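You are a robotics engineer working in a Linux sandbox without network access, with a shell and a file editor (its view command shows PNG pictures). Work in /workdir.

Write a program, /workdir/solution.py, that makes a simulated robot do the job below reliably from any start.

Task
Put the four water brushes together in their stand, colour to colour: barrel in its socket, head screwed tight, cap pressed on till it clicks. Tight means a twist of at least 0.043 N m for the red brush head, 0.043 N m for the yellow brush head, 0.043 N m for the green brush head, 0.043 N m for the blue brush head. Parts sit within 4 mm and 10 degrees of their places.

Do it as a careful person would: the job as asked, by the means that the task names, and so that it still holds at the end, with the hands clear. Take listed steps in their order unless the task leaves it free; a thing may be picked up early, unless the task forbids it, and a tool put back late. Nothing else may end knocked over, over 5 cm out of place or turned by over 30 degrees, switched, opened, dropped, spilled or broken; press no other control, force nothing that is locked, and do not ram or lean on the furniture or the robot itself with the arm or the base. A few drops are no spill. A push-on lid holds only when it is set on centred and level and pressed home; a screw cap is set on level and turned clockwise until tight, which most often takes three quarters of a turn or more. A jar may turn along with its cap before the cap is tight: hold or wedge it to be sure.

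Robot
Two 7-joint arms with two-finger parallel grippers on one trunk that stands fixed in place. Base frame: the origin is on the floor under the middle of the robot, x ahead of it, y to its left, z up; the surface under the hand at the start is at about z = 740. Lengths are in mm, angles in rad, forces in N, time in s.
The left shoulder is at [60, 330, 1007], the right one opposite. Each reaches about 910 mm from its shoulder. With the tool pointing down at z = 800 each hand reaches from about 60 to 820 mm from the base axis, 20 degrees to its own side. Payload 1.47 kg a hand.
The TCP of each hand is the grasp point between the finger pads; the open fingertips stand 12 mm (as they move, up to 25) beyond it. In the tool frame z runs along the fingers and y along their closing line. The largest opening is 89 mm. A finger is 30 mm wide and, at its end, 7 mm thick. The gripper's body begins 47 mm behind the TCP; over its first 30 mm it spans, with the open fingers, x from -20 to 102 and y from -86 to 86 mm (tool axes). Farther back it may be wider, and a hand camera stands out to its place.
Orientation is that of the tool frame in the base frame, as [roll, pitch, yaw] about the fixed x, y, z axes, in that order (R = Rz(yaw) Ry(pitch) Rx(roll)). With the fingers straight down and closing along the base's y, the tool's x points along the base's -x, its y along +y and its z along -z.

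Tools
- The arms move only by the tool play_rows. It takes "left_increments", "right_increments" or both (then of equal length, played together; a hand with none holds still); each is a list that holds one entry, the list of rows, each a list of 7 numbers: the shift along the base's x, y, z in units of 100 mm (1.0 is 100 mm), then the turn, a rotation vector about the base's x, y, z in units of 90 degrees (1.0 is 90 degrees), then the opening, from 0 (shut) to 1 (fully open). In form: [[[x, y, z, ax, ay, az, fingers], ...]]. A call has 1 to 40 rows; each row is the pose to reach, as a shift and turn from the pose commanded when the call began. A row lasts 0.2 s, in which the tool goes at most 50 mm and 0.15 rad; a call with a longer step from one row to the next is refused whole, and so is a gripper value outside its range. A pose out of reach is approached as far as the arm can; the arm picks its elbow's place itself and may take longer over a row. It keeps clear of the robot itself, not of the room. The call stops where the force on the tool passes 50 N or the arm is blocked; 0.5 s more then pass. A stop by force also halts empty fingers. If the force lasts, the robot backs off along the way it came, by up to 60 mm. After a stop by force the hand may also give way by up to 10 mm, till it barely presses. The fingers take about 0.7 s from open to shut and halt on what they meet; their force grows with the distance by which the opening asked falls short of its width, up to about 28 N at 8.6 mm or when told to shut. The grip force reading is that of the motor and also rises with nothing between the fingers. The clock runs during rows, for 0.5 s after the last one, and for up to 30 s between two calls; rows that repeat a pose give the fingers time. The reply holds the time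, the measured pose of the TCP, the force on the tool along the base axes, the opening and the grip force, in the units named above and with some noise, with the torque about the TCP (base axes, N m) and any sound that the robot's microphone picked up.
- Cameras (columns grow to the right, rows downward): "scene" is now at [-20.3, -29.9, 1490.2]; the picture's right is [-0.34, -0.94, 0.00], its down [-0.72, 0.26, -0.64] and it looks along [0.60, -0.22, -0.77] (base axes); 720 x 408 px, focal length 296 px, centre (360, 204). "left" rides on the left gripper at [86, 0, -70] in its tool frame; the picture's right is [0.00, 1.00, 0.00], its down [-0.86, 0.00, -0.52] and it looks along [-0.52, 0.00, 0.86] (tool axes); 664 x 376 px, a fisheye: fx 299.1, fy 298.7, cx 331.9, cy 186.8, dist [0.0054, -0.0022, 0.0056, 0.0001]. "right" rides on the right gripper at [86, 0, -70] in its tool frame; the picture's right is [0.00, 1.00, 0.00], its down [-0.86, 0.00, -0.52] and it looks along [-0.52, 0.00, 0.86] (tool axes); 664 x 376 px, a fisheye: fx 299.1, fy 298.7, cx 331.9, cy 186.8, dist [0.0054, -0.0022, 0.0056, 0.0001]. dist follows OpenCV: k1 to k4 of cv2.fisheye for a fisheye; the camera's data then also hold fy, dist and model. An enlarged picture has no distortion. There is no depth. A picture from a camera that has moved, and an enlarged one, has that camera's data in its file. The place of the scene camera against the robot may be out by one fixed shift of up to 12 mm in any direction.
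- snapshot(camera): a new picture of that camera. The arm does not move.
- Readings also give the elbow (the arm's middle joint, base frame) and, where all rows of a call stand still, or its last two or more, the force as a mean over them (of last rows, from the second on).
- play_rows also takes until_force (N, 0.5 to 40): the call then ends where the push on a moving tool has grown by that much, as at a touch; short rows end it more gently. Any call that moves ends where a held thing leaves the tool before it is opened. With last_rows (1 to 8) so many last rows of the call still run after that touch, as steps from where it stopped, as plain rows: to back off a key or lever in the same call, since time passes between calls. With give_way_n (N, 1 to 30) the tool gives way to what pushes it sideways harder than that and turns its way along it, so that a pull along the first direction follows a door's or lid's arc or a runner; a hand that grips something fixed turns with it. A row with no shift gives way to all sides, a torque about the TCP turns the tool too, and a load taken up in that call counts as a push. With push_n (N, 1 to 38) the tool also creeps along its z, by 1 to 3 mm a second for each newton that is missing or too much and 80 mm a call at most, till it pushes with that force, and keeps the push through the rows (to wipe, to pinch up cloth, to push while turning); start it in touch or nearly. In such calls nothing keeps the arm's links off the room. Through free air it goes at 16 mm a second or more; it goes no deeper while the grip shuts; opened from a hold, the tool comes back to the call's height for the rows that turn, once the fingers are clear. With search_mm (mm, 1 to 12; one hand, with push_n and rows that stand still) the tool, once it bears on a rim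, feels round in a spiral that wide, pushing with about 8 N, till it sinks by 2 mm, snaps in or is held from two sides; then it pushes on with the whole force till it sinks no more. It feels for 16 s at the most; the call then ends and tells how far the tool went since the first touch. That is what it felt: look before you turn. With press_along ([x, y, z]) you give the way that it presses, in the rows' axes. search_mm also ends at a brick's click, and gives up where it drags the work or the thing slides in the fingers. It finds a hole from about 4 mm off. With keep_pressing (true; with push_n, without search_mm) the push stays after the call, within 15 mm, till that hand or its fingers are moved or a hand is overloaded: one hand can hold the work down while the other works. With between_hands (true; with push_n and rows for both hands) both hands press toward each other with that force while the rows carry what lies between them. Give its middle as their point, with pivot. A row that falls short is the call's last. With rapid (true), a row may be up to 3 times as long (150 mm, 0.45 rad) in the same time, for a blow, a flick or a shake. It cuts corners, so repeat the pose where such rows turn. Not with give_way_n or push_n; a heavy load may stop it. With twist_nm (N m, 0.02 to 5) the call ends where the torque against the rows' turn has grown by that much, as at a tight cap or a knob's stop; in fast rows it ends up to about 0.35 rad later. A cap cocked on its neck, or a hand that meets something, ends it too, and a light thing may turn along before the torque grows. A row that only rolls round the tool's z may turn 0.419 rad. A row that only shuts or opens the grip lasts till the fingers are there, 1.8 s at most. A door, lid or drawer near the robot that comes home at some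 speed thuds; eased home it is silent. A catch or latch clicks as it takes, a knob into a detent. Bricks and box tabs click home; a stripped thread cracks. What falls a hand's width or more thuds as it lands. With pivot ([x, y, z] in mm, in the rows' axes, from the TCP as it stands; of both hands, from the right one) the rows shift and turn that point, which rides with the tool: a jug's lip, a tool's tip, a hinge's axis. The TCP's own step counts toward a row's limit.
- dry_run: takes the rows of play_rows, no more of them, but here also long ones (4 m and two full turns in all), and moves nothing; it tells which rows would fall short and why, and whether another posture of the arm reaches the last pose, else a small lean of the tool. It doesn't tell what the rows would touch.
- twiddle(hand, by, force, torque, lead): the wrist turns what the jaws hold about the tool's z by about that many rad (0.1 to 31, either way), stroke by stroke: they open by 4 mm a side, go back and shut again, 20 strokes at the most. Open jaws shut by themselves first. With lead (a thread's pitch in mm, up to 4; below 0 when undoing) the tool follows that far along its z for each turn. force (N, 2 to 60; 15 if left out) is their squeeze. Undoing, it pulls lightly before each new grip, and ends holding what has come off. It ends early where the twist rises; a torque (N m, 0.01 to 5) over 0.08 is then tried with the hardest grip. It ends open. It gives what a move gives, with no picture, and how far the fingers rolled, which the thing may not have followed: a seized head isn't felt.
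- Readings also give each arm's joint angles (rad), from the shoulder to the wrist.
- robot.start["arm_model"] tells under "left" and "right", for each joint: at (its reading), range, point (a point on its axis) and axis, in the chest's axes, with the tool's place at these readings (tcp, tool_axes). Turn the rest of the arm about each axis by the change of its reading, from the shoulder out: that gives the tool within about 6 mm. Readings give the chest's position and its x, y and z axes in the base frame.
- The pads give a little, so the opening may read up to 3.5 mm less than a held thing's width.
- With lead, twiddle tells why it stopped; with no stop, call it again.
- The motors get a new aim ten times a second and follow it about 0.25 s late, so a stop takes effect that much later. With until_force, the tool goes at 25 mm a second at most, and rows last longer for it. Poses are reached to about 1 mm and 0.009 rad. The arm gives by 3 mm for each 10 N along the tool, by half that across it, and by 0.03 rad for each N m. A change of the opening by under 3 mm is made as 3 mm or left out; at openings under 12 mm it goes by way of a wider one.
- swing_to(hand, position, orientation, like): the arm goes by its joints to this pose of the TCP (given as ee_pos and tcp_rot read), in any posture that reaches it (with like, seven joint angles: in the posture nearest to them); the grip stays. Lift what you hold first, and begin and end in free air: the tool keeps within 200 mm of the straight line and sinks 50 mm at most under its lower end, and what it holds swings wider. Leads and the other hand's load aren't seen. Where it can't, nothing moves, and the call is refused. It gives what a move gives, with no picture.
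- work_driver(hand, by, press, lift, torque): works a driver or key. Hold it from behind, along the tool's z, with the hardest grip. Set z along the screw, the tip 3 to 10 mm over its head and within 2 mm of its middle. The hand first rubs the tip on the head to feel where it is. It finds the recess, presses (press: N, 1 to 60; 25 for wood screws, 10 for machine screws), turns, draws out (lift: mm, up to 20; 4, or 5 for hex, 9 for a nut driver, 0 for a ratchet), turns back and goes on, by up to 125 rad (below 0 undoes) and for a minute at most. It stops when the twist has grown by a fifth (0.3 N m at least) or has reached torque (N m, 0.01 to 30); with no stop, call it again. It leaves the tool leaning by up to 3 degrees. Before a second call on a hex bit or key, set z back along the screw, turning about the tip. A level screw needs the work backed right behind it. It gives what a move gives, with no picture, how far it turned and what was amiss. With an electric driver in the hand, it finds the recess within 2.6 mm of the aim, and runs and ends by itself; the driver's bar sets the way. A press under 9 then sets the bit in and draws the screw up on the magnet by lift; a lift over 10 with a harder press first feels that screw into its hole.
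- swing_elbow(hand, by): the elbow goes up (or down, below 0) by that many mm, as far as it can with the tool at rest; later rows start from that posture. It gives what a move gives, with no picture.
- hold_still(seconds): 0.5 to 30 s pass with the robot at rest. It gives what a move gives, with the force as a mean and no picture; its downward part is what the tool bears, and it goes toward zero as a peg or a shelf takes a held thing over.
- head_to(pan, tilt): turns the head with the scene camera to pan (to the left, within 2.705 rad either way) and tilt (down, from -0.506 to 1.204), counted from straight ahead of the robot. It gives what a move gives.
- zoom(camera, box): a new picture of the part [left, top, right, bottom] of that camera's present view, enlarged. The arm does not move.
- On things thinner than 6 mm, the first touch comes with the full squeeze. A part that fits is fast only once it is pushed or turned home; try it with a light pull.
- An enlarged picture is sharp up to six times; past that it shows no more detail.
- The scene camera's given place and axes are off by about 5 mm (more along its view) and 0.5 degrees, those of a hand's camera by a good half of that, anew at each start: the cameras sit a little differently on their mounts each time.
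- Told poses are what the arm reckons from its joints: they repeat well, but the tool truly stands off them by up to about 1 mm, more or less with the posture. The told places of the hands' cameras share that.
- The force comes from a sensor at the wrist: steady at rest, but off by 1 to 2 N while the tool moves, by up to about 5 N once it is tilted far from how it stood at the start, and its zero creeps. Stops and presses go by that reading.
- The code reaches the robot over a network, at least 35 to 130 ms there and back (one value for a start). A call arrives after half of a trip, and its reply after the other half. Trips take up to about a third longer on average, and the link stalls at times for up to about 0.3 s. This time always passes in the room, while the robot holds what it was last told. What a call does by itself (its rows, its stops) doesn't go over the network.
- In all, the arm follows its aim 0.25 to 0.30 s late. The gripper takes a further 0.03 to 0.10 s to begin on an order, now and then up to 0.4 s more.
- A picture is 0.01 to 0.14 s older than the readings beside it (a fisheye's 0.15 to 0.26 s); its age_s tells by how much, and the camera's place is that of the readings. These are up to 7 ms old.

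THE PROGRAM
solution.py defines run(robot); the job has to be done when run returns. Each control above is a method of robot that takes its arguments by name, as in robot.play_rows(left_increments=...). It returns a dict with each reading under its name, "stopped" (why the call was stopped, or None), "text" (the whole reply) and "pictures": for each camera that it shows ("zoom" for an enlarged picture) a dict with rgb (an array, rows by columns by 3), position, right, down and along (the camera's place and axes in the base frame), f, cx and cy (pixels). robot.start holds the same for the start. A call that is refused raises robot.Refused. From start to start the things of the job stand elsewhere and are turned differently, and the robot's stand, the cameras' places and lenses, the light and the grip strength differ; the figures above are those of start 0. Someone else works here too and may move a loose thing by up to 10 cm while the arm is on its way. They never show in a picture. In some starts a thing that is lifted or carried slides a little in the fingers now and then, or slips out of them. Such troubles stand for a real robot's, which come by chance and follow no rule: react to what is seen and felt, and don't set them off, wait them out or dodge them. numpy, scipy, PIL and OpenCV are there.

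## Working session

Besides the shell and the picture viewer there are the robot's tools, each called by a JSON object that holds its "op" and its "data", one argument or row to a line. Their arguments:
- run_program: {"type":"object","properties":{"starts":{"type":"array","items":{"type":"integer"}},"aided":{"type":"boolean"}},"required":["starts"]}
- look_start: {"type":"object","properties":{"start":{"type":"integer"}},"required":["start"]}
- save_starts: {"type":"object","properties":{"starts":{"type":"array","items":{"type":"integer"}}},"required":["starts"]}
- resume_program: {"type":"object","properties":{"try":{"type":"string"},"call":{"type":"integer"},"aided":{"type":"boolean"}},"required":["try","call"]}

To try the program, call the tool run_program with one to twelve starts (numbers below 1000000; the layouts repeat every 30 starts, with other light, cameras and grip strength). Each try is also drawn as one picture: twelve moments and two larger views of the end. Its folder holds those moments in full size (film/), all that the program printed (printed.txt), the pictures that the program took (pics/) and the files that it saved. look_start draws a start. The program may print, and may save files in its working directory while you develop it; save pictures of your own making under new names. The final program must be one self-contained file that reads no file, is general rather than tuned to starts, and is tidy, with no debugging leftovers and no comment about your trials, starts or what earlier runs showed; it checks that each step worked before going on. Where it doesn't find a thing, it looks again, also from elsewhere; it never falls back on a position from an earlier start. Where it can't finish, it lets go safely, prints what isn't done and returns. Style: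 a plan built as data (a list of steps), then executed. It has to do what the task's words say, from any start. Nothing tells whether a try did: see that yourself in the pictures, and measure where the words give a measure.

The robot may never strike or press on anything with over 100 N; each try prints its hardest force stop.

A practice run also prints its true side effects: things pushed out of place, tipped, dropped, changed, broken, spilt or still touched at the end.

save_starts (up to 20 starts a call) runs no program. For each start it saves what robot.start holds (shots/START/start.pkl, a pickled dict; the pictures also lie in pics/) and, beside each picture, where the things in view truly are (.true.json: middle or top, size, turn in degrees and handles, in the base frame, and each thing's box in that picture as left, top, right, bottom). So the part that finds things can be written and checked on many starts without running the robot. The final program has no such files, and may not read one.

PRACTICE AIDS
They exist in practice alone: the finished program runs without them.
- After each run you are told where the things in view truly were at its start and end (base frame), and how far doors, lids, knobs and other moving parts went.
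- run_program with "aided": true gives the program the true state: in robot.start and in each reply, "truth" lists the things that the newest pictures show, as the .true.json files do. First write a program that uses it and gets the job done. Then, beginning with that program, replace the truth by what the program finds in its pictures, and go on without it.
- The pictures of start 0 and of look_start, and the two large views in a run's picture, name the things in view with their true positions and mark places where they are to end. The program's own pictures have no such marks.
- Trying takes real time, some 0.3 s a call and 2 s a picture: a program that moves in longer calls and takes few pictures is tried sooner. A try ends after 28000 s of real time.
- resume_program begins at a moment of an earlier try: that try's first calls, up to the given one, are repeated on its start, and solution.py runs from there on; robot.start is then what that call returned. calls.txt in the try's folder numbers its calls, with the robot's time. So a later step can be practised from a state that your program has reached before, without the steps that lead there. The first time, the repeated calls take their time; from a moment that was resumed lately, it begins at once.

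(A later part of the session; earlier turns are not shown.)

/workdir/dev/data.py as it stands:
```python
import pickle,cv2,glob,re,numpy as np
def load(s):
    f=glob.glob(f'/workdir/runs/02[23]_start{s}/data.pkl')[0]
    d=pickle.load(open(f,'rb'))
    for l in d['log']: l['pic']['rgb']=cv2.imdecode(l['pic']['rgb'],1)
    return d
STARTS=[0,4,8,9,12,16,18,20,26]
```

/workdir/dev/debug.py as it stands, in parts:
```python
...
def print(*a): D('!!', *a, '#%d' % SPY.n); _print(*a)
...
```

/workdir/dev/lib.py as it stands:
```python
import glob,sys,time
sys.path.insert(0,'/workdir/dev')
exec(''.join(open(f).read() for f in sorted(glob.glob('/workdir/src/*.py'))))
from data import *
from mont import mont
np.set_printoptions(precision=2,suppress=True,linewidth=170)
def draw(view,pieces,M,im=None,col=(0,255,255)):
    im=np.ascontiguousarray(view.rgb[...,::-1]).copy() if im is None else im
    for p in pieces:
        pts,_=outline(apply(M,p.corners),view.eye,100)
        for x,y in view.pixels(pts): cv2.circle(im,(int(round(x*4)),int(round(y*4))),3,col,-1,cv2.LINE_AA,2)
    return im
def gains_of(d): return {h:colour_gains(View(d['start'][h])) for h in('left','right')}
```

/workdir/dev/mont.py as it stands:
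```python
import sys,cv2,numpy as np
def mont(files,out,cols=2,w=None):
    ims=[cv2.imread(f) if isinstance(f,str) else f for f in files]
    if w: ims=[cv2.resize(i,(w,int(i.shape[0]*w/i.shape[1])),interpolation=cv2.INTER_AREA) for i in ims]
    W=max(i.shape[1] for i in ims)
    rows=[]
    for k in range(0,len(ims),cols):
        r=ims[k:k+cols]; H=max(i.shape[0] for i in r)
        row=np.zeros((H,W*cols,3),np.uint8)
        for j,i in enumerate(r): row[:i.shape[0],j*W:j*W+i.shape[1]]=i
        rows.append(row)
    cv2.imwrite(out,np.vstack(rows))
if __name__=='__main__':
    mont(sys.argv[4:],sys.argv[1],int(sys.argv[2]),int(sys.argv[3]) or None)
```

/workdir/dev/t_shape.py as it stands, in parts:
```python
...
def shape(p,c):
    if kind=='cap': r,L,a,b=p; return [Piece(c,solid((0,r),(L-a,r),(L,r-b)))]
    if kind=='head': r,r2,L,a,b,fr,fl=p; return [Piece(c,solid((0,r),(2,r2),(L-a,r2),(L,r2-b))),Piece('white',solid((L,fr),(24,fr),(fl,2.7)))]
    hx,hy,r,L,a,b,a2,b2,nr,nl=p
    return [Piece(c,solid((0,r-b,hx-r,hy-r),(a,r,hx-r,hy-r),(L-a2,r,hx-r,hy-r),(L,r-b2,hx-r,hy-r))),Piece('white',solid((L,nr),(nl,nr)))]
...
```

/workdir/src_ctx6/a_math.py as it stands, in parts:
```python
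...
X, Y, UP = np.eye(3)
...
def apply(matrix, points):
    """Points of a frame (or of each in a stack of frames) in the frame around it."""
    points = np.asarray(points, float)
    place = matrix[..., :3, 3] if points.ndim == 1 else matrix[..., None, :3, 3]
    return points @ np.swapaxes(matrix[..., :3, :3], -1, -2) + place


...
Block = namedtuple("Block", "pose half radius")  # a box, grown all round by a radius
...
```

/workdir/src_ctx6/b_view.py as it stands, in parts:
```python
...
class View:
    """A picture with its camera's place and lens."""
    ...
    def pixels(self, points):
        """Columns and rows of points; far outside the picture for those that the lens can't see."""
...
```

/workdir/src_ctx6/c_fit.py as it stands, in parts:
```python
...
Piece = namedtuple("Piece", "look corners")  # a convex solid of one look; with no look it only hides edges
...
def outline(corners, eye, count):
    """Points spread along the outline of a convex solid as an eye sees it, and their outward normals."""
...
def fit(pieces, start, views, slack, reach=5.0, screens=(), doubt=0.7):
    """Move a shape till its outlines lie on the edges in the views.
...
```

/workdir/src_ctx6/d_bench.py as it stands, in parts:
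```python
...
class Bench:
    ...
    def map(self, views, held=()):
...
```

```bash
cd /workdir && grep -h "grip ag" runs/036_*/debug.txt runs/035_*/debug.txt | awk '{ if ($4 > $3 + 0.12) print }' | cut -c1-200 | head -80; cat dev/summ.py; cat dev/rp.py
```

```text
  grip ag 0.75 0.96 base moved [-0.5  6.4 -0.8] turn [5.  0.4 0. ] err [1.5 1.2 0.2] tilt 5/0
  grip ag 0.75 0.92 base moved [-0.6  6.4  0.8] turn [ 5.8  0.4 -0. ] err [ 0.2  0.4 -0.5] tilt 6/0
  grip ag 0.72 0.89 base moved [-0.6  6.2  0.7] turn [ 5.2  0.5 -0. ] err [0.4 0.  0.5] tilt 5/0
  grip ag 0.30 0.44 base moved [-0.  -0.1 -0.7] turn [-1.7  0.1 -0. ] err [-0.8 -0.7  0.6] tilt 2/1
  grip ag 0.34 0.48 base moved [ 0.   0.8 -0.6] turn [ 5.8 -0.  -0. ] err [-0.9 -0.1 -0.6] tilt 6/2
  grip ag 0.55 0.71 base moved [-0.1 -0.7  0.1] turn [-2.4  0.1 -0. ] err [0.2 0.5 1.5] tilt 3/0
  grip ag 0.74 0.89 base moved [-0.6  6.7 -0. ] turn [ 6.4  0.3 -0. ] err [ 0.8  0.1 -0.4] tilt 6/0
  grip ag 0.40 0.81 base moved [-0.5 14.2  0.7] turn [15.6  0.5 -0. ] err [-2.6 -0.6 -1. ] tilt 15/5
  grip ag 0.53 0.69 base moved [-1.7  5.6 -1.2] turn [6.1 1.6 0. ] err [ 0.5 -0.1 -0.2] tilt 6/1
  grip ag 0.45 0.92 base moved [-0.3 12.1  0.4] turn [11.9  0.2 -0. ] err [-1.1  0.1 -0.7] tilt 12/4
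  grip ag 0.61 0.96 base moved [ 0.  10.2  0.2] turn [ 9.  -0.1 -0. ] err [-0.5  0.2 -0.6] tilt 9/2
  grip ag 0.78 0.96 base moved [-0.   5.  -0.1] turn [ 5. -0. -0.] err [ 0.1  0.  -0.1] tilt 5/1
  grip ag 0.75 0.89 base moved [ 0.3  5.9 -1.9] turn [ 5.8 -0.1  0. ] err [-0.9 -0.1 -2.7] tilt 6/1
  grip ag 0.72 0.89 base moved [-0.1  3.7 -1.8] turn [2.3 0.2 0. ] err [-0.3 -0.1 -1.6] tilt 2/0
  grip ag 0.79 0.95 base moved [-0.4  2.9 -2.8] turn [ 1.2  0.4 -0. ] err [ 0.5  0.2 -2. ] tilt 1/1
  grip ag 0.42 0.57 base moved [ 0.  -1.6  0.2] turn [-4.2 -0.  -0. ] err [-1.1  0.8 -0.3] tilt 4/0
  grip ag 0.63 0.81 base moved [ 0.2 -0.6 -0.3] turn [-3.6 -0.3 -0. ] err [-0.2  1.1 -1.1] tilt 3/0
  grip ag 0.25 0.47 base moved [0.  1.  0.8] turn [ 6.8 -0.  -0. ] err [-0.2 -0.3  0.4] tilt 7/2
  grip ag 0.52 0.68 base moved [-0.   1.  -0.6] turn [3.7 0.  0. ] err [-0.1  0.7 -0.3] tilt 4/1
  grip ag 0.36 0.50 base moved [-0.   0.4  0.9] turn [3.4 0.  0. ] err [0.3 0.8 0.5] tilt 3/1
  grip ag 0.64 0.83 base moved [ 0.1 -0.2  0.1] turn [-2.4 -0.1  0. ] err [-0.5 -0.7  0.3] tilt 2/1
  grip ag 0.69 0.84 base moved [-0.1  2.2  0.2] turn [2.5 0.2 0. ] err [-0.2 -1.6  0.7] tilt 2/2
  grip ag 0.45 0.61 base moved [ 0.  -0.9 -0.2] turn [-3. -0.  0.] err [ 0.5 -0.2  0.5] tilt 3/0
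  grip ag 0.59 0.75 base moved [0.  1.2 0.1] turn [ 1.6 -0.  -0.1] err [ 1.  -0.3  0.7] tilt 1/3
  grip ag 0.75 0.94 base moved [-0.4  7.4 -1.2] turn [ 6.9  0.2 -0. ] err [-0.5 -0.1 -0.8] tilt 7/3
  grip ag 0.62 0.92 base moved [-0.6  8.1 -1.5] turn [8.1 0.4 0. ] err [-0.8  0.7 -1.8] tilt 8/2
  grip ag 0.16 0.63 base moved [ 0.2 23.8  1.6] turn [26.4 -0.1 -0.1] err [-9.6  0.2 -4.4] tilt 26/11
  grip ag 0.52 0.91 base moved [-0.4 13.6 -1.9] turn [12.5  0.4  0. ] err [-2.   0.4 -1.7] tilt 13/5
  grip ag 0.44 0.57 base moved [ 0.   1.2 -0.1] turn [ 3.3 -0.   0. ] err [ 1.6 -0.2 -0.4] tilt 3/1
  grip ag 0.81 0.97 base moved [0.5 4.1 0.2] turn [ 3.3 -0.4  0. ] err [-0.1 -0.3 -0.8] tilt 3/0
  grip ag 0.47 0.80 base moved [-1.2 11.  -1.1] turn [14.1  1.1  0. ] err [-3.9 -0.2 -2.9] tilt 14/5
  grip ag 0.70 0.88 base moved [ 0.   2.4 -1.4] turn [ 2.3 -0.   0. ] err [-0.8  2.1 -0.7] tilt 2/1
  grip ag 0.69 0.89 base moved [-0.1 -1.4  0.2] turn [-3.4  0.1 -0. ] err [-1.1  1.8 -0.7] tilt 3/3
  grip ag 0.66 0.98 base moved [-0.5  9.  -2.3] turn [7.7 0.4 0. ] err [-1.9 -0.7 -3. ] tilt 8/4
  grip ag 0.36 0.54 base moved [ 0.  -0.  -0.3] turn [-2.3 -0.  -0. ] err [-0.2  0.5 -2.1] tilt 2/1
  grip ag 0.28 0.55 base moved [-0.   0.2  0.1] turn [0.8 0.  0. ] err [-0.5  0.3 -2.1] tilt 1/3
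  grip ag 0.63 0.84 base moved [ 0.1  0.9 -0.5] turn [-0.  -0.1 -0. ] err [-1.1 -1.  -0.6] tilt 0/1
  grip ag 0.41 0.57 base moved [-0.   0.4 -1. ] turn [3.6 0.  0. ] err [ 1.7 -1.7  0.7] tilt 3/1
  grip ag 0.61 0.76 base moved [-0.2  0.6 -1.5] turn [2.8 0.2 0. ] err [ 1.  -1.5  0. ] tilt 3/1
  grip ag 0.36 0.58 base moved [ 0.   0.2 -0.4] turn [-1.  -0.1 -0. ] err [-0.3 -0.9 -0.2] tilt 1/2
  grip ag 0.29 0.48 base moved [0.  0.1 0.4] turn [-2.2 -0.   0. ] err [-0.9 -1.8  0.2] tilt 2/1
  grip ag 0.31 0.54 base moved [ 0.   0.3 -0.2] turn [ 0.4 -0.   0. ] err [-0.7 -2.2 -0.7] tilt 0/3
  grip ag 0.36 0.55 base moved [-0.   0.4  0.2] turn [1.7 0.  0. ] err [ 0.6  0.4 -0.3] tilt 2/3
  grip ag 0.37 0.50 base moved [ 0.  -0.   0.1] turn [-0. -0.  0.] err [0.3 0.2 0.1] tilt 0/1
  grip ag 0.72 0.86 base moved [-0.1 -0.5 -1.4] turn [-2.4  0.2 -0. ] err [-0.2  0.1 -1.2] tilt 2/1
  grip ag 0.40 0.56 base moved [ 1.5 11.6 -3.4] turn [13.9 -1.5 -0.1] err [-1.3 -4.1 -5.9] tilt 14/3
  grip ag 0.36 0.51 base moved [ 0.   1.  -0.7] turn [ 6.5 -0.1 -0. ] err [-1.6  1.2 -1.9] tilt 7/4
  grip ag 0.35 0.51 base moved [ 0.   1.  -0.8] turn [ 6.  -0.1 -0. ] err [-2.   1.8 -2.2] tilt 6/3
  grip ag 0.37 0.54 base moved [ 0.  -0.1 -0.6] turn [-1.8 -0.1 -0. ] err [ 0.  -2.   1.9] tilt 2/1
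  grip ag 0.62 0.78 base moved [-0.   2.  -0.6] turn [0.6 0.1 0. ] err [-0.2  1.8 -1.7] tilt 1/1
  grip ag 0.59 0.73 base moved [-0.1  2.7 -0.6] turn [2.6 0.1 0. ] err [-0.6  1.5 -1.4] tilt 3/1
  grip ag 0.62 0.90 base moved [ 0.1 -1.5 -0.2] turn [-4.1 -0.2  0. ] err [-0.3  1.8 -1.6] tilt 4/2
  grip ag 0.35 0.55 base moved [ 0.  -0.2 -1.3] turn [ 0.9 -0.   0. ] err [ 0.3  0.2 -1.4] tilt 1/1
  grip ag 0.37 0.55 base moved [ 0.  -0.2 -0.4] turn [ 0. -0.  0.] err [-0.6  0.4 -1.6] tilt 0/0
  grip ag 0.69 0.92 base moved [-0.3 -0.7 -2.3] turn [-3.5  0.4 -0. ] err [ 0.5 -0.  -2. ] tilt 4/1
  grip ag 0.37 0.53 base moved [-0.  -2.4 -0.1] turn [-2.1  0.  -0. ] err [ 0.4 -0.1 -0.3] tilt 2/1
  grip ag 0.34 0.49 base moved [-0.   0.6 -0.5] turn [ 4.6  0.  -0. ] err [-0.7  0.4 -0.2] tilt 5/1
  grip ag 0.37 0.54 base moved [-0.   0.1 -1.7] turn [ 0.8  0.1 -0. ] err [-0.5  0.3 -1.9] tilt 1/1
  grip ag 0.39 0.52 base moved [-0.   0.6 -0.5] turn [4.5 0.1 0. ] err [-1.2  1.  -0.4] tilt 4/1
  grip ag 0.30 0.44 base moved [0.  0.9 1.2] turn [ 6.1 -0.  -0. ] err [-1.8  2.   0. ] tilt 6/1
  grip ag 0.33 0.49 base moved [ 0.  -0.4  1.5] turn [-2.5 -0.1  0. ] err [-1.5 -1.3  0.5] tilt 2/2
  grip ag 0.71 0.84 base moved [ 0.2  0.5 -0.2] turn [-0.5 -0.2 -0. ] err [-0.  -0.6  1.4] tilt 0/0
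  grip ag 0.74 0.87 base moved [ 0.2 -0.2 -0.7] turn [ 1.5 -0.3 -0. ] err [ 0.1 -0.4 -1.2] tilt 1/0
  grip ag 0.60 0.73 base moved [ 0.2 -1.5 -0.4] turn [-4.2 -0.3  0. ] err [-0.6 -0.  -0.4] tilt 4/0
  grip ag 0.24 0.40 base moved [-0.   0.1 -0.3] turn [-0.4  0.1  0. ] err [-0.   0.4 -0.8] tilt 0/3
  grip ag 0.83 0.97 base moved [-0.3 -1.4 -0.9] turn [-0.   0.5 -0. ] err [ 0.5 -0.8 -0.2] tilt 0/1
  grip ag 0.35 0.49 base moved [ 0.  -0.2 -0.6] turn [-1.5 -0.1  0. ] err [-0.9 -0.5 -0.3] tilt 1/2
  grip ag 0.32 0.45 base moved [-0.   0.6  2.7] turn [4.6 0.  0. ] err [3.5 0.6 1.9] tilt 4/1
  grip ag 0.51 0.70 base moved [ 0.1  2.1 -0.5] turn [ 2.2 -0.1 -0. ] err [ 0.3  1.3 -0.2] tilt 2/0
  grip ag 0.54 0.71 base moved [ 0.1 -0.6  0.2] turn [-2.6 -0.2  0. ] err [ 0.   1.6 -0.8] tilt 3/2
  grip ag 0.42 0.56 base moved [ 0.1  3.4 -0.4] turn [ 4.3 -0.2 -0. ] err [ 0.1  1.3 -1.3] tilt 4/1
  grip ag 0.47 0.75 base moved [-0.  -6.8  0. ] turn [-15.2   0.    0. ] err [ 0.1  0.8 -2.7] tilt 15/4
  grip ag 0.69 0.97 base moved [ 0.4  9.1 -2.5] turn [ 7.8 -0.4 -0. ] err [-0.3  0.6 -1.4] tilt 8/4
  grip ag 0.38 0.53 base moved [-0.   0.4 -0.6] turn [3.2 0.  0. ] err [ 0.1  0.5 -0.4] tilt 3/2
  grip ag 0.29 0.51 base moved [ 0.   0.4 -1.3] turn [ 2.3 -0.1 -0. ] err [ 1.  -0.2 -0.5] tilt 2/2
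  grip ag 0.34 0.54 base moved [ 0.   0.5 -0.9] turn [ 1.7 -0.   0. ] err [-0.7  0.8 -0.8] tilt 2/2
  grip ag 0.64 0.78 base moved [ 0.1 -4.3  0.2] turn [-6.  -0.2  0. ] err [ 1.2 -1.1  0. ] tilt 6/0
  grip ag 0.60 0.79 base moved [ 0.2 -1.6 -0.4] turn [-4.  -0.2  0. ] err [ 0.1  0.7 -0.5] tilt 4/1
  grip ag 0.26 0.40 base moved [ 2.  10.7 -2.8] turn [12.1 -2.1 -0.1] err [ 0.1 -3.   7.3] tilt 12/174
  grip ag 0.59 0.80 base moved [-0.1  9.2 -3.5] turn [10.5  0.4  0.1] err [-1.3  1.5 -3.8] tilt 11/1
import sys,glob,re,numpy as np
for d in sorted(glob.glob(f'/workdir/runs/{sys.argv[1]}_start*'),key=lambda d:int(d.split('start')[1])):
    L=open(d+'/debug.txt').read().split('\n'); f=lambda pat:[float(m.group(1)) for l in L for m in [re.search(pat,l)] if m]
    mn=lambda pat:'%.2f'%min(f(pat)+[9])
    print('==',d.split('/')[-1],'min ag: stand',mn(r'stand ag (\S+)'),'mounted',mn(r'mounted.* ag (\S+)'),'loose',mn(r'loose.* ag (\S+)'),'grip',mn(r'grip ag (\S+)'),'| staged',sum('lay down' in l for l in L),'refused',sum('REFUSED' in l for l in L),'tw',f(r'twiddled \S+ (\S+)'),[l for l in L if l.startswith('end')])
    step=''; ins=[]
    for l in L:
        if l and l[0] not in ' !': step=l
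        if 'insert' in l:
            v=[float(x) for x in re.search(r'up \[(.*?)\]',l).group(1).split()]
            if 'head' in step or abs(v[0])+abs(v[1])>2 or v[2]>2: ins.append(step.split(' #')[0].split()[-1][0]+l.split()[1][0]+str(v).replace(' ',''))
        if l.startswith('!!') or 'Error' in l or 'OUT OF' in l: print('  ',l[:150])
    print('   ins',*ins)
"""pictures of a run by call number"""
from lib import *
import json,pickle,re,os
def pic(f):
    j=json.load(open(f[:-4]+'.json')); p={k:(np.array(v) if isinstance(v,list) else v) for k,v in j.items()}; p['rgb']=cv2.imread(f)[...,::-1].copy(); return p
class Run:
    def __init__(s,r,st):
        s.d=d=f'/workdir/runs/{r}_start{st}'
        calls=[l.split() for l in open(d+'/calls.txt') if l[0].isdigit()]
        ns=[int(c[0]) for c in calls if c[3] in('zoom','snapshot')]
        fs=sorted([f for f in glob.glob(d+'/pics/*.png') if not os.path.basename(f).startswith('000')],key=lambda f:int(os.path.basename(f).split('_')[0]))
        s.files=dict(zip(ns,fs)); s.n=(len(ns),len(fs))
        s.gains={h:colour_gains(View(pic(f'{d}/pics/000_{h}.png'))) for h in('left','right')}
        s.log=open(d+'/debug.txt').read().split('\n')
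        l=[l for l in s.log if 'missing' in l][-1]; o=re.findall(r'array\(\[(.*?)\]\)',l); s.off={h:np.array([float(x) for x in a.split(',')]) for h,a in zip(('left','right'),o)}
    def view(s,n,side=None):
        f=s.files[n]; side=side or f[:-4].split('_')[-1]; p=pic(f)
        if 'zoom' in f: return View(p,s.gains[side],s.off[side])
        a=Arm.__new__(Arm); a.width,a.load,a.gains,a.offset=88.8,None,s.gains[side],s.off[side]; a.tool=pose(p['position'],frame(p['along'],p['right']))@inv(CAMERA)
        return a.view(p,True)
    def bench(s,name):
        d,parts,T=pickle.load(open(f'{s.d}/{name}.pkl','rb')); b=Bench(d['wall'])
        def un(x):
            if isinstance(x,tuple) and isinstance(x[0],str): return Block(*x[1:])
            return [un(i) for i in x] if isinstance(x,list) else x
        for k,v in d.items(): setattr(b,k,un(v))
        for k,(p,m) in parts.items(): b.parts[k].pose,b.parts[k].mounted=p,m
        return b,T
    def arms(s,b):
        class R: Refused=Exception
        r=R(); r.start=pickle.load(open('/workdir/shots/0/start.pkl','rb'))
        A=[Arm(r,h,b,1) for h in('left','right')]; A[0].other,A[1].other=A[1],A[0]
        for a in A: a.q=REST.copy(); a.tool=tool_pose(a.side,a.q)
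        return A,Planner(b,A)
def dots(im,v,pts,col):
    for x,y in v.pixels(pts): cv2.circle(im,(int(round(x*4)),int(round(y*4))),4,col,-1,cv2.LINE_AA,2)
```

```bash
cd /workdir/dev && ls; cat lib.py; cat > t_g2.py <<'EOF'
from lib import *
import pickle
def load(r,s):
    return pickle.load(open(f'/workdir/runs/{r}_start{s}/data.pkl','rb'))[1]
def mkview(d):
    v=View.__new__(View); v.__dict__.update(d); v.rgb=cv2.imdecode(d['rgb'],1); v.screens=[Block(*b) for b in d['screens']]; return v
if __name__=='__main__':
    r,s=sys.argv[1:3]; ims=[]
    for c in load(r,s):
        if c['tag']=='grip' and c['n'] in map(int,sys.argv[3:]):
            P=[Piece(*p) for p in c['args'][0]]; g=c['args'][1]; v=mkview(c['args'][2][0])
            kept=fit(P,g,[v],(0.3,0.4,5,0.015,0.02,0.01),4.0,doubt=0.03); slid=fit(P,g,[v],(0.3,3,10,0.4,0.02,0.01),9.0,doubt=0.03)
            im=np.ascontiguousarray(v.rgb[...,::-1]).copy(); k=1100/im.shape[0]; im=cv2.resize(im,None,fx=k,fy=k,interpolation=cv2.INTER_CUBIC)
            for f,col in((kept.pose,(0,255,255)),(slid.pose,(0,0,255))):
                for x,y in (v.pixels(outline(apply(f,P[0].corners),v.eye,70)[0])+.5)*k-.5: cv2.circle(im,(int(x*4),int(y*4)),5,col,-1,cv2.LINE_AA,2)
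            print(c['n'],kept.agreement,slid.agreement,c['truth'],v.rgb.shape, 'eye in part',apply(inv(g),v.eye))
            w=im.shape[1]; ims.append(im[:,w//4:3*w//4])
    cv2.imwrite('/workdir/pics/m1.png',np.hstack(ims))
EOF
python3 t_g2.py 036 17 52 196 327
```

```text
base0.py
bench0.pkl
bench1.pkl
bench10.pkl
bench11.pkl
bench12.pkl
bench13.pkl
bench14.pkl
bench15.pkl
bench16.pkl
bench2.pkl
bench3.pkl
bench4.pkl
bench5.pkl
bench6.pkl
bench7.pkl
bench8.pkl
bench9.pkl
cam0.py
collect.py
data.py
debug.py
dump_survey.py
ed.py
exp_park.py
exp_press.py
exp_sw.py
feels.py
fits.pkl
kin0.py
lib.py
mont.py
pk.py
plan0.py
rp.py
sh.py
summ.py
t1.py
t2.py
t_b2.py
t_bd.py
t_c2.py
t_c3.py
t_card.py
t_end.py
t_fing.py
t_flip.py
t_fp.py
t_map.py
t_ov.py
t_part.py
t_plan.py
t_prof.py
t_rail.py
t_s2.py
t_shape.py
t_surv.py
t_sv.py
t_sw.py
t_sw2.py
t_sw3.py
t_sw4.py
t_wall.py
t_why.py
truth.py
import glob,sys,time
sys.path.insert(0,'/workdir/dev')
exec(''.join(open(f).read() for f in sorted(glob.glob('/workdir/src/*.py'))))
from data import *
from mont import mont
np.set_printoptions(precision=2,suppress=True,linewidth=170)
def draw(view,pieces,M,im=None,col=(0,255,255)):
    im=np.ascontiguousarray(view.rgb[...,::-1]).copy() if im is None else im
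    for p in pieces:
        pts,_=outline(apply(M,p.corners),view.eye,100)
        for x,y in view.pixels(pts): cv2.circle(im,(int(round(x*4)),int(round(y*4))),3,col,-1,cv2.LINE_AA,2)
    return im
def gains_of(d): return {h:colour_gains(View(d['start'][h])) for h in('left','right')}
52 0.8046691564086106 0.8857679844756432 {'name': 'red brush barrel', 'centre': [419.0, 119.0, 873.0], 'size': [20.0, 14.0, 103.0], 'yaw': -78.0, 'tilt': 1, 'foot_top_z': [821.0, 924.0]} (664, 664, 3) eye in part [  -1.07 -133.88   49.78]
196 0.7184974889785056 0.9446206979581149 {'name': 'blue brush barrel', 'centre': [457.0, -45.0, 873.0], 'size': [20.0, 14.0, 103.0], 'yaw': -77.0, 'tilt': 0, 'foot_top_z': [822.0, 925.0]} (664, 664, 3) eye in part [  -0.87 -125.25   58.07]
327 0.7256261516830739 0.9125484882098448 {'name': 'blue brush barrel', 'centre': [453.0, -45.0, 875.0], 'size': [20.0, 14.0, 103.0], 'yaw': -78.0, 'tilt': 0, 'foot_top_z': [823.0, 927.0]} (664, 664, 3) eye in part [  -1.15 -125.6    58.48]
```

View /workdir/pics/m1.png

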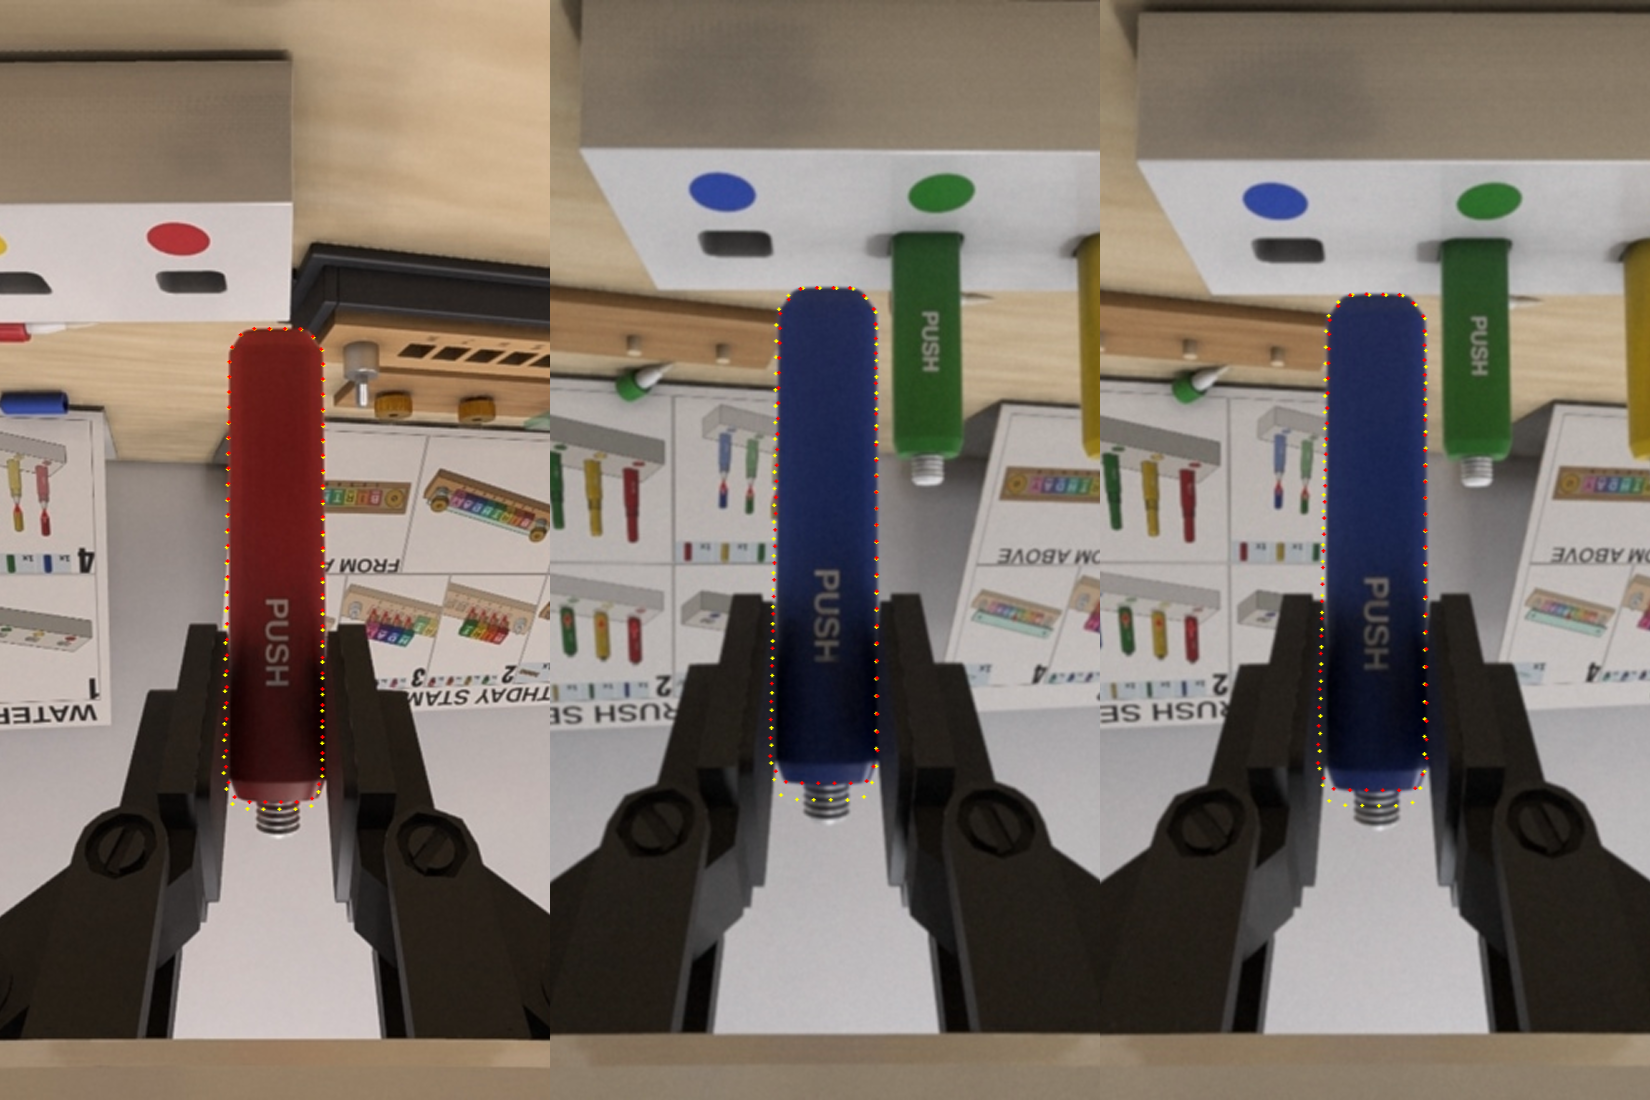

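```bash
cd /workdir && sed -n 195,285p runs/036_start17/calls.txt | cut -c1-220; grep -n "barrel" runs/036_start{8,18,21,23}/debug.txt | grep '!!'
```

```text
195 299.4 s zoom
196 299.5 s zoom
197 301.2 s play_rows
198 301.3 s zoom
199 302.6 s play_rows
200 303.6 s play_rows
201 304.6 s play_rows
202 305.9 s play_rows
203 307.1 s play_rows
204 308.1 s play_rows
205 309.2 s play_rows
206 310.2 s play_rows
207 313.3 s play_rows
208 314.9 s play_rows
209 316.1 s play_rows
210 317.1 s play_rows
211 318.1 s play_rows
212 319.1 s play_rows
213 320.3 s play_rows
214 321.6 s play_rows
215 322.7 s play_rows
216 323.7 s play_rows
217 324.9 s play_rows
218 325.9 s play_rows
219 326.9 s play_rows
220 327.9 s play_rows
221 328.9 s play_rows
222 330.2 s play_rows
223 331.2 s play_rows
224 332.2 s play_rows
225 333.2 s play_rows
226 334.2 s play_rows
227 335.5 s play_rows
228 336.5 s play_rows
229 337.5 s play_rows
230 338.5 s play_rows
231 339.5 s play_rows
232 341.3 s play_rows
233 344.2 s play_rows
234 345.4 s play_rows
235 346.4 s play_rows
236 347.5 s play_rows
237 348.5 s play_rows
238 349.7 s play_rows
239 350.7 s play_rows
240 351.7 s play_rows
241 352.7 s play_rows
242 353.8 s play_rows
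243 355.0 s play_rows
244 356.3 s play_rows
245 357.4 s play_rows
246 358.4 s play_rows
247 359.4 s play_rows
248 360.4 s play_rows
249 361.6 s play_rows
250 362.6 s play_rows
251 363.6 s play_rows
252 364.6 s play_rows
253 365.6 s play_rows
254 366.9 s play_rows
255 367.9 s play_rows
256 368.9 s play_rows
257 369.9 s play_rows
258 370.9 s play_rows
259 372.3 s play_rows
260 373.3 s play_rows
261 374.3 s play_rows
262 375.3 s play_rows
263 376.4 s play_rows
264 377.6 s play_rows
265 378.6 s play_rows
266 379.7 s play_rows
267 380.9 s play_rows
268 381.9 s play_rows
269 382.9 s play_rows
270 384.2 s play_rows
271 385.2 s play_rows
272 386.2 s play_rows
273 387.6 s play_rows
274 388.7 s play_rows
275 389.9 s play_rows
276 391.2 s play_rows
277 392.2 s play_rows
278 394.9 s play_rows
279 398.0 s swing_to
280 400.8 s swing_to
281 405.4 s play_rows
282 407.6 s play_rows
283 409.1 s play_rows
284 410.9 s play_rows
285 412.5 s play_rows
runs/036_start8/debug.txt:45:!! stand the green barrel: the green barrel slipped out of the fingers #134
runs/036_start8/debug.txt:80:!! stand the blue barrel: the blue barrel would not go on #343
runs/036_start18/debug.txt:39:!! stand the green barrel: the green barrel would not go on #221
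runs/036_start18/debug.txt:53:!! stand the green barrel: the green barrel would not go on #365
runs/036_start21/debug.txt:37:!! stand the yellow barrel: the yellow barrel would not go on #223
runs/036_start21/debug.txt:51:!! stand the yellow barrel: the yellow barrel would not go on #366
runs/036_start21/debug.txt:100:!! stand the blue barrel: the blue barrel is not to be seen in its place #618
runs/036_start21/debug.txt:118:!! stand the blue barrel: the blue barrel would not go on #783
runs/036_start23/debug.txt:56:!! stand the blue barrel: the blue barrel would not go on #253
runs/036_start23/debug.txt:91:!! set on the red head: the red barrel is not to be seen in its place #399
```

```bash
cd /workdir/dev && cat > t_g3.py <<'EOF'
from t_g2 import *
rows=[]
for d in sorted(glob.glob('/workdir/runs/03[456]_start*')):
    try: C=pickle.load(open(d+'/data.pkl','rb'))[1]
    except Exception as e: continue
    last=-9
    for c in C:
        if c['tag']!='grip': continue
        first=c['n']-last>4; last=c['n']
        if c['part'][1]!='barrel' or not first or not c['truth']: continue
        P=[Piece(*p) for p in c['args'][0]]; g=c['args'][1]; v=mkview(c['args'][2][0]); t=c['truth']
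        tr=fit(P,g,[v],(1.5,8,8,0.001,0.02,0.01),7.0,doubt=0.03)
        m=inv(g)@tr.pose; T=apply(inv(g),np.array(t['centre']))-51.5*UP
        print(d.split('/')[-1],c['n'],c['part'][0][:3],'true',T.round(1),'tilt',t['tilt'],'| transl fit',m[:3,3].round(1),'ag %.2f'%tr.agreement,'eye',apply(inv(g),v.eye).round(0))
EOF
python3 t_g3.py
```

```text
035_start10 46 red true [ 0.3 -0.2  1.2] tilt 0 | transl fit [ 0.7  0.8 -1. ] ag 0.99 eye [   1. -133.   54.]
035_start10 75 yel true [ 0.4 -0.5  1.2] tilt 0 | transl fit [ 0.6  0.9 -1. ] ag 0.97 eye [   1. -133.   54.]
035_start10 135 gre true [ 0.2 -0.4  0.2] tilt 1 | transl fit [-0.4  1.1 -1.6] ag 0.99 eye [   0. -133.   54.]
035_start10 164 blu true [0.4 0.3 0.4] tilt 0 | transl fit [ 0.5  1.7 -1.4] ag 0.98 eye [   0. -132.   54.]
035_start11 67 red true [ 0.3 -0.2 -0.3] tilt 1 | transl fit [-0.7  1.3  0.4] ag 0.94 eye [   1. -126.   55.]
035_start11 109 yel true [-0.4 -0.8 -7.6] tilt 180 | transl fit [-0.4 -1.3 -2.1] ag 0.88 eye [   1. -133.   53.]
035_start11 149 gre true [-0.1  0.3  0.4] tilt 0 | transl fit [-0.1 -0.1 -1. ] ag 0.95 eye [   1. -132.   53.]
035_start11 181 blu true [0.6 0.5 0.8] tilt 0 | transl fit [-0.  -0.3 -1.6] ag 0.98 eye [   1. -133.   57.]
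035_start12 46 red true [-0.1 -0.2  1.3] tilt 1 | transl fit [-0.2  0.8 -0.9] ag 0.96 eye [   0. -121.   39.]
035_start12 100 yel true [0.1 0.4 0.3] tilt 0 | transl fit [-0.6  1.4 -1.6] ag 0.88 eye [   1. -129.   57.]
035_start12 151 gre true [ 0.4  0.2 -1. ] tilt 0 | transl fit [-0.4  1.6 -0.3] ag 0.99 eye [   2. -132.   58.]
035_start12 183 blu true [ 0.1  1.  -6.7] tilt 179 | transl fit [-1.   2.  -1.2] ag 0.96 eye [   1. -127.   57.]
035_start13 64 red true [ 0.4 -0.8  0.2] tilt 1 | transl fit [ 0.6  0.6 -0.3] ag 0.96 eye [  -1. -124.   97.]
035_start13 118 yel true [-0.5  0.2  2.1] tilt 0 | transl fit [1.  2.1 1.4] ag 0.96 eye [  -1. -132.   43.]
035_start13 153 gre true [0.6 0.3 0.9] tilt 1 | transl fit [ 0.4  1.5 -1.7] ag 0.93 eye [  -1. -123.   96.]
035_start13 189 blu true [ 0.6  0.4 -1. ] tilt 1 | transl fit [ 0.3  0.4 -1.8] ag 0.94 eye [  -1. -120.   57.]
035_start14 65 red true [-0.5 -0.1 -0.3] tilt 1 | transl fit [-0.7  2.   0.2] ag 0.98 eye [  -2. -130.   58.]
035_start14 117 yel true [-0.1 -0.1  0.1] tilt 1 | transl fit [-0.2  2.  -0. ] ag 0.97 eye [  -2. -131.   81.]
035_start14 173 gre true [-0.8  0.1 -0.1] tilt 1 | transl fit [0.1 1.9 0.9] ag 0.99 eye [  -1. -130.   58.]
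035_start14 209 blu true [-0.8 -0.2 -1.6] tilt 0 | transl fit [ 0.4  1.1 -3.3] ag 0.97 eye [  -1. -126.   53.]
035_start15 48 red true [-0.7  0.2  0.6] tilt 0 | transl fit [ 1.1  0.4 -0.5] ag 0.98 eye [  -0. -120.   35.]
035_start15 79 yel true [-0.2  0.4  0.4] tilt 0 | transl fit [ 1.   0.7 -1. ] ag 0.89 eye [  -0. -121.   35.]
035_start15 115 gre true [0.1 0.1 0.6] tilt 1 | transl fit [ 0.9  1.2 -0.9] ag 0.97 eye [  -0. -120.   35.]
035_start15 148 blu true [ 0.  -1.3  0.5] tilt 0 | transl fit [ 0.7  0.8 -0.6] ag 0.92 eye [  -1. -121.   35.]
035_start16 68 red true [-0.  -0.8 -0.5] tilt 0 | transl fit [ 0.9  2.  -0.2] ag 0.99 eye [  -0. -130.   57.]
035_start16 121 yel true [-1.7  1.  -0. ] tilt 0 | transl fit [ 0.4  2.  -1.4] ag 0.98 eye [  -1. -133.   81.]
035_start16 169 gre true [0.  0.9 1. ] tilt 0 | transl fit [ 0.8  1.5 -1.3] ag 0.97 eye [  -0. -134.   81.]
035_start16 196 blu true [-0.4  1.7 -1.8] tilt 0 | transl fit [ 0.1  2.2 -3.2] ag 0.97 eye [  -1. -132.   85.]
035_start2 45 red true [ 0.2  1.5 -1.2] tilt 2 | transl fit [-0.3  3.9 -2. ] ag 0.97 eye [  -2. -131.   81.]
035_start2 75 yel true [-0.4  0.2 -0.6] tilt 0 | transl fit [-0.6  1.3 -1.9] ag 0.98 eye [  -2. -131.   81.]
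035_start2 105 gre true [-0.2  0.3 -0.6] tilt 1 | transl fit [ 0.6  1.3 -1.9] ag 0.97 eye [  -1. -128.   57.]
035_start2 134 blu true [-0.3 -0.3 -0.5] tilt 0 | transl fit [ 0.3  0.9 -1.9] ag 0.94 eye [  -1. -129.   57.]
035_start5 195 red true [-1.4 -2.   0.2] tilt 1 | transl fit [ 0.3 -0.6 -1.6] ag 0.99 eye [   2. -131.   78.]
035_start5 246 yel true [-1.2  1.6 -4.7] tilt 179 | transl fit [-0.6  3.   1. ] ag 0.96 eye [   1. -129.  100.]
035_start5 301 gre true [-1.2 -0.1  0.8] tilt 0 | transl fit [-0.3  3.2  0. ] ag 0.97 eye [   1. -127.   55.]
035_start5 353 blu true [ 0.5 -0.5 -0.7] tilt 1 | transl fit [ 0.6  2.9 -1.5] ag 0.93 eye [   3. -131.   78.]
035_start6 45 red true [-0.1  0.6  0.5] tilt 1 | transl fit [ 0.5  0.3 -0.7] ag 0.97 eye [  -3. -130.   58.]
035_start6 77 yel true [-0.4 -0.  -0.3] tilt 0 | transl fit [ 0.1  0.4 -1.4] ag 0.97 eye [  -3. -130.   61.]
035_start6 109 gre true [ 0.1  2.7 -1.5] tilt 4 | transl fit [ 0.2  5.6 -1.3] ag 0.96 eye [  -4. -131.   58.]
035_start6 142 blu true [-0.  -0.3 -0.8] tilt 1 | transl fit [ 1.4  1.5 -1.8] ag 0.86 eye [  -3. -129.   62.]
035_start7 45 red true [-0.4 -1.6 -1. ] tilt 1 | transl fit [-0.8 -1.5 -1. ] ag 0.99 eye [  -0. -126.   53.]
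035_start7 80 yel true [ 0.2  1.4 -0.8] tilt 1 | transl fit [-0.9  0.9 -1.5] ag 0.98 eye [  -0. -125.   56.]
035_start7 112 gre true [ 0.1 -1.9 -0.7] tilt 1 | transl fit [ 0.3 -1.5 -1.1] ag 0.99 eye [  -0. -126.   52.]
035_start7 151 blu true [-0.1 -2.  -0.4] tilt 1 | transl fit [ 1.5 -0.4 -0.9] ag 0.98 eye [   1. -125.   52.]
035_start8 44 red true [-0.4 -1.6 -9.8] tilt 180 | transl fit [ 1.3 -0.1 -1.3] ag 0.93 eye [   2. -128.   53.]
035_start8 74 yel true [  0.    2.9 -11.3] tilt 174 | transl fit [ 1.8  5.4 -1.4] ag 0.90 eye [   2. -127.   53.]
035_start8 562 yel true [-0.5  1.4  0.7] tilt 0 | transl fit [ 1.1  4.2 -1. ] ag 0.96 eye [   2. -129.   57.]
036_start10 46 red true [-0.4  0.7  0.4] tilt 0 | transl fit [ 0.   1.4 -1.1] ag 0.99 eye [   0. -132.   54.]
036_start10 76 yel true [ 0.3  0.6 -0.5] tilt 0 | transl fit [ 0.1  1.9 -1.6] ag 0.97 eye [   1. -130.   59.]
036_start10 122 gre true [ 0.1 -0.1  0.9] tilt 0 | transl fit [-0.1  1.1 -0.7] ag 0.98 eye [   1. -126.   36.]
036_start10 151 blu true [0.5 0.6 0.7] tilt 0 | transl fit [ 0.2  1.7 -1.3] ag 0.98 eye [   0. -132.   55.]
036_start17 52 red true [ 0.6  0.3 -1.2] tilt 1 | transl fit [-0.4  2.  -2.4] ag 0.98 eye [  -1. -134.   50.]
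036_start17 90 yel true [ 0.1  0.5 -1.4] tilt 1 | transl fit [-0.4  1.8 -2.7] ag 0.96 eye [  -1. -133.   50.]
036_start17 135 gre true [ 0.2 -0.  -1.8] tilt 1 | transl fit [-0.5  2.1 -3.4] ag 0.98 eye [  -1. -136.   74.]
036_start17 196 blu true [ 0.6  0.1 -1.2] tilt 0 | transl fit [-0.5  3.8  0.2] ag 0.99 eye [  -1. -125.   58.]
036_start17 327 blu true [0.1 0.9 1.1] tilt 0 | transl fit [-0.5  3.5  1.8] ag 0.99 eye [  -1. -126.   58.]
036_start17 462 blu true [-0.3  1.2 -0. ] tilt 0 | transl fit [-0.5  4.   1.5] ag 0.98 eye [  -1. -124.   58.]
036_start17 948 blu true [-0.3  0.1  0. ] tilt 0 | transl fit [-0.4  3.4  1.1] ag 0.97 eye [  -1. -126.   58.]
036_start17 1000 blu true [-0.1  3.  -0.2] tilt 5 | transl fit [-0.5  8.5  2.1] ag 0.96 eye [  -1. -125.   58.]
036_start17 1141 blu true [-0.5 -0.3 -1.3] tilt 1 | transl fit [-1.5  3.  -0.4] ag 0.95 eye [  -1. -126.   62.]
036_start17 1270 blu true [ 0.3  2.6 -0. ] tilt 4 | transl fit [-0.2  7.1  1.9] ag 0.97 eye [  -1. -126.   58.]
036_start17 1410 blu true [0.3 2.6 0.2] tilt 2 | transl fit [0.  5.9 1.7] ag 0.98 eye [  -1. -124.   58.]
036_start17 1459 blu true [-0.1  0.4 -0.1] tilt 1 | transl fit [-0.   3.4  0.5] ag 0.98 eye [  -1. -128.   70.]
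036_start18 48 red true [0.1 1.4 0.1] tilt 1 | transl fit [ 0.4  1.8 -1.7] ag 0.97 eye [   3. -132.   56.]
036_start18 86 yel true [-0.6  1.4 -1.2] tilt 1 | transl fit [ 0.2  1.7 -2.9] ag 0.94 eye [   3. -132.   56.]
036_start18 122 gre true [-0.1  1.4  0.5] tilt 1 | transl fit [ 0.3  2.7 -0.9] ag 0.94 eye [   3. -133.   56.]
036_start18 273 gre true [-0.5  2.1  2.4] tilt 1 | transl fit [0.5 3.2 0.6] ag 0.94 eye [   3. -132.   55.]
036_start18 415 gre true [-0.1  1.8 -0.3] tilt 0 | transl fit [-0.1  3.3 -1.7] ag 0.92 eye [   3. -136.   79.]
036_start18 453 blu true [-0.4  2.2 -0.8] tilt 1 | transl fit [-0.4  3.1 -2.8] ag 0.95 eye [   2. -135.   80.]
036_start19 53 red true [0.7 0.7 0.5] tilt 0 | transl fit [-0.6 -0.3 -0.7] ag 0.95 eye [  -1. -123.   52.]
036_start19 141 yel true [ 0.1  0.7 -0.2] tilt 1 | transl fit [-0.6  2.3 -0.4] ag 0.99 eye [  -1. -133.   81.]
036_start19 196 gre true [-0.3  0.2  0.9] tilt 0 | transl fit [-0.6  2.6  1.6] ag 0.95 eye [  -1. -129.   58.]
036_start19 250 blu true [-0.2  1.   0.2] tilt 0 | transl fit [-0.4  2.6  0.1] ag 0.98 eye [  -1. -129.   58.]
036_start20 48 red true [-0.2  0.4 -1.2] tilt 0 | transl fit [-0.2  1.  -1.5] ag 0.98 eye [   2. -127.   51.]
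036_start20 83 yel true [ 0.3  0.9 -0.8] tilt 0 | transl fit [ 0.5  1.4 -0.7] ag 0.94 eye [   2. -126.   55.]
036_start20 123 gre true [ 0.4  0.9 -0.4] tilt 1 | transl fit [ 0.5  1.4 -0.7] ag 0.97 eye [   2. -125.   51.]
036_start20 159 blu true [ 0.8  0.  -1. ] tilt 0 | transl fit [ 0.5  0.8 -0.9] ag 0.98 eye [   2. -126.   51.]
036_start21 70 red true [-0.2  0.6  0.3] tilt 1 | transl fit [-0.   1.6 -0.5] ag 0.99 eye [  -2. -126.   54.]
036_start21 124 yel true [-0.3  1.8 -0.8] tilt 3 | transl fit [-0.5  3.6  0. ] ag 0.95 eye [  -2. -128.   54.]
036_start21 281 yel true [ 0.5  1.7 -0.2] tilt 2 | transl fit [-0.5  3.8 -0.1] ag 0.95 eye [  -2. -126.   54.]
036_start21 418 yel true [0.6 0.4 0.4] tilt 0 | transl fit [ 0.8  0.4 -1.5] ag 0.99 eye [   0. -133.   79.]
036_start21 472 gre true [ 1.   0.4 -0.3] tilt 1 | transl fit [ 0.6  1.6 -0.8] ag 0.99 eye [  -1. -126.   54.]
036_start21 523 blu true [-0.3 10.5  0.6] tilt 11 | transl fit [-0.1 16.1  2.5] ag 0.86 eye [  -2. -125.   54.]
036_start21 688 blu true [ 0.2  4.4 -1.5] tilt 5 | transl fit [-0.3  8.  -0.3] ag 0.95 eye [  -1. -126.   54.]
036_start21 834 blu true [ 0.  -0.1 -1.6] tilt 0 | transl fit [ 0.   1.2 -1.1] ag 0.98 eye [  -2. -127.   58.]
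036_start22 63 red true [-0.1 -0.  -0.2] tilt 0 | transl fit [-0.7  1.4 -1.6] ag 0.97 eye [  -3. -131.   99.]
036_start22 109 yel true [ 0.3 -0.   0.6] tilt 0 | transl fit [-0.2  1.5 -1.4] ag 0.93 eye [  -3. -130.   99.]
036_start22 158 gre true [0.4 1.  1. ] tilt 0 | transl fit [0.5 4.  0.1] ag 0.99 eye [   1. -129.  102.]
036_start22 210 blu true [-0.   0.2  0.5] tilt 1 | transl fit [0.5 2.7 0.7] ag 0.98 eye [   1. -129.   56.]
036_start23 65 red true [-1.   0.4  0.5] tilt 1 | transl fit [-1.7  1.3 -2. ] ag 0.98 eye [   2. -133.  100.]
036_start23 96 yel true [0.5 0.4 0.4] tilt 0 | transl fit [-0.4  1.4 -1.4] ag 1.00 eye [   3. -132.   79.]
036_start23 129 gre true [ 0.2  0.5 -0.3] tilt 1 | transl fit [-0.7  2.1 -1. ] ag 0.97 eye [   2. -131.   53.]
036_start23 164 blu true [-0.2  2.4  0.2] tilt 5 | transl fit [-1.   5.6  0.4] ag 0.95 eye [   2. -129.   57.]
036_start23 304 blu true [ 0.3  0.8 -0.4] tilt 1 | transl fit [-1.5  2.9 -0.1] ag 0.99 eye [   1. -134.   56.]
036_start24 47 red true [-0.5  4.1  0.2] tilt 4 | transl fit [-0.4  5.5 -1.1] ag 0.96 eye [   1. -130.   59.]
036_start24 83 yel true [ 0.4  2.8 -0.8] tilt 2 | transl fit [ 0.3  3.3 -2. ] ag 0.96 eye [   2. -132.   55.]
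036_start24 147 gre true [0.4 0.4 1.4] tilt 1 | transl fit [-0.2  2.4  0.4] ag 0.93 eye [  -1. -128.   56.]
036_start24 199 blu true [0.1 0.2 0.5] tilt 1 | transl fit [-0.6  2.2  0.3] ag 0.96 eye [  -2. -129.   56.]
036_start25 48 red true [ 0.1 -1.3 -0.7] tilt 1 | transl fit [ 0.1 -0.3 -1.4] ag 0.98 eye [   1. -124.   55.]
036_start25 80 yel true [-0.6 -1.6 -1.1] tilt 1 | transl fit [ 0.1  0.1 -2.3] ag 0.96 eye [   1. -123.   55.]
036_start25 116 gre true [-0.7 -2.1 -0.5] tilt 1 | transl fit [-0.5 -0.2 -0.7] ag 0.98 eye [   1. -124.   55.]
036_start25 150 blu true [-0.4 -0.9 -0.3] tilt 1 | transl fit [-0.6  0.3 -0.7] ag 0.96 eye [   1. -117.   33.]
036_start26 48 red true [-0.9 -0.7 -0.1] tilt 0 | transl fit [-0.6 -0.4 -0.8] ag 0.97 eye [  -2. -135.   76.]
036_start26 80 yel true [-0.4 -0.7  0.5] tilt 0 | transl fit [-0.   0.2 -0.5] ag 0.93 eye [  -2. -134.   80.]
036_start26 113 gre true [-0.9 -0.3  0.5] tilt 0 | transl fit [-0.7  0.4 -1. ] ag 0.97 eye [  -2. -135.   80.]
036_start26 203 blu true [0.2 0.2 0.5] tilt 1 | transl fit [1.3 2.9 0.5] ag 0.98 eye [   3. -122.   56.]
036_start8 64 red true [ 1.  -1.6 -0.3] tilt 1 | transl fit [ 1.3 -0.1 -2.3] ag 0.99 eye [   2. -130.   53.]
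036_start8 111 yel true [ 0.4 -1.3 -0.3] tilt 0 | transl fit [ 0.9  1.2 -0.3] ag 0.95 eye [  -1. -122.   52.]
036_start8 199 gre true [1.3 1.4 0.9] tilt 0 | transl fit [ 1.6  2.9 -2.1] ag 0.95 eye [   2. -129.   53.]
036_start8 252 blu true [1.4 3.4 0.9] tilt 3 | transl fit [ 1.3  5.9 -1.9] ag 0.93 eye [   2. -127.   53.]
036_start8 392 blu true [0.9 0.5 2.1] tilt 1 | transl fit [ 1.2  3.  -0.6] ag 0.93 eye [   2. -128.   53.]
```

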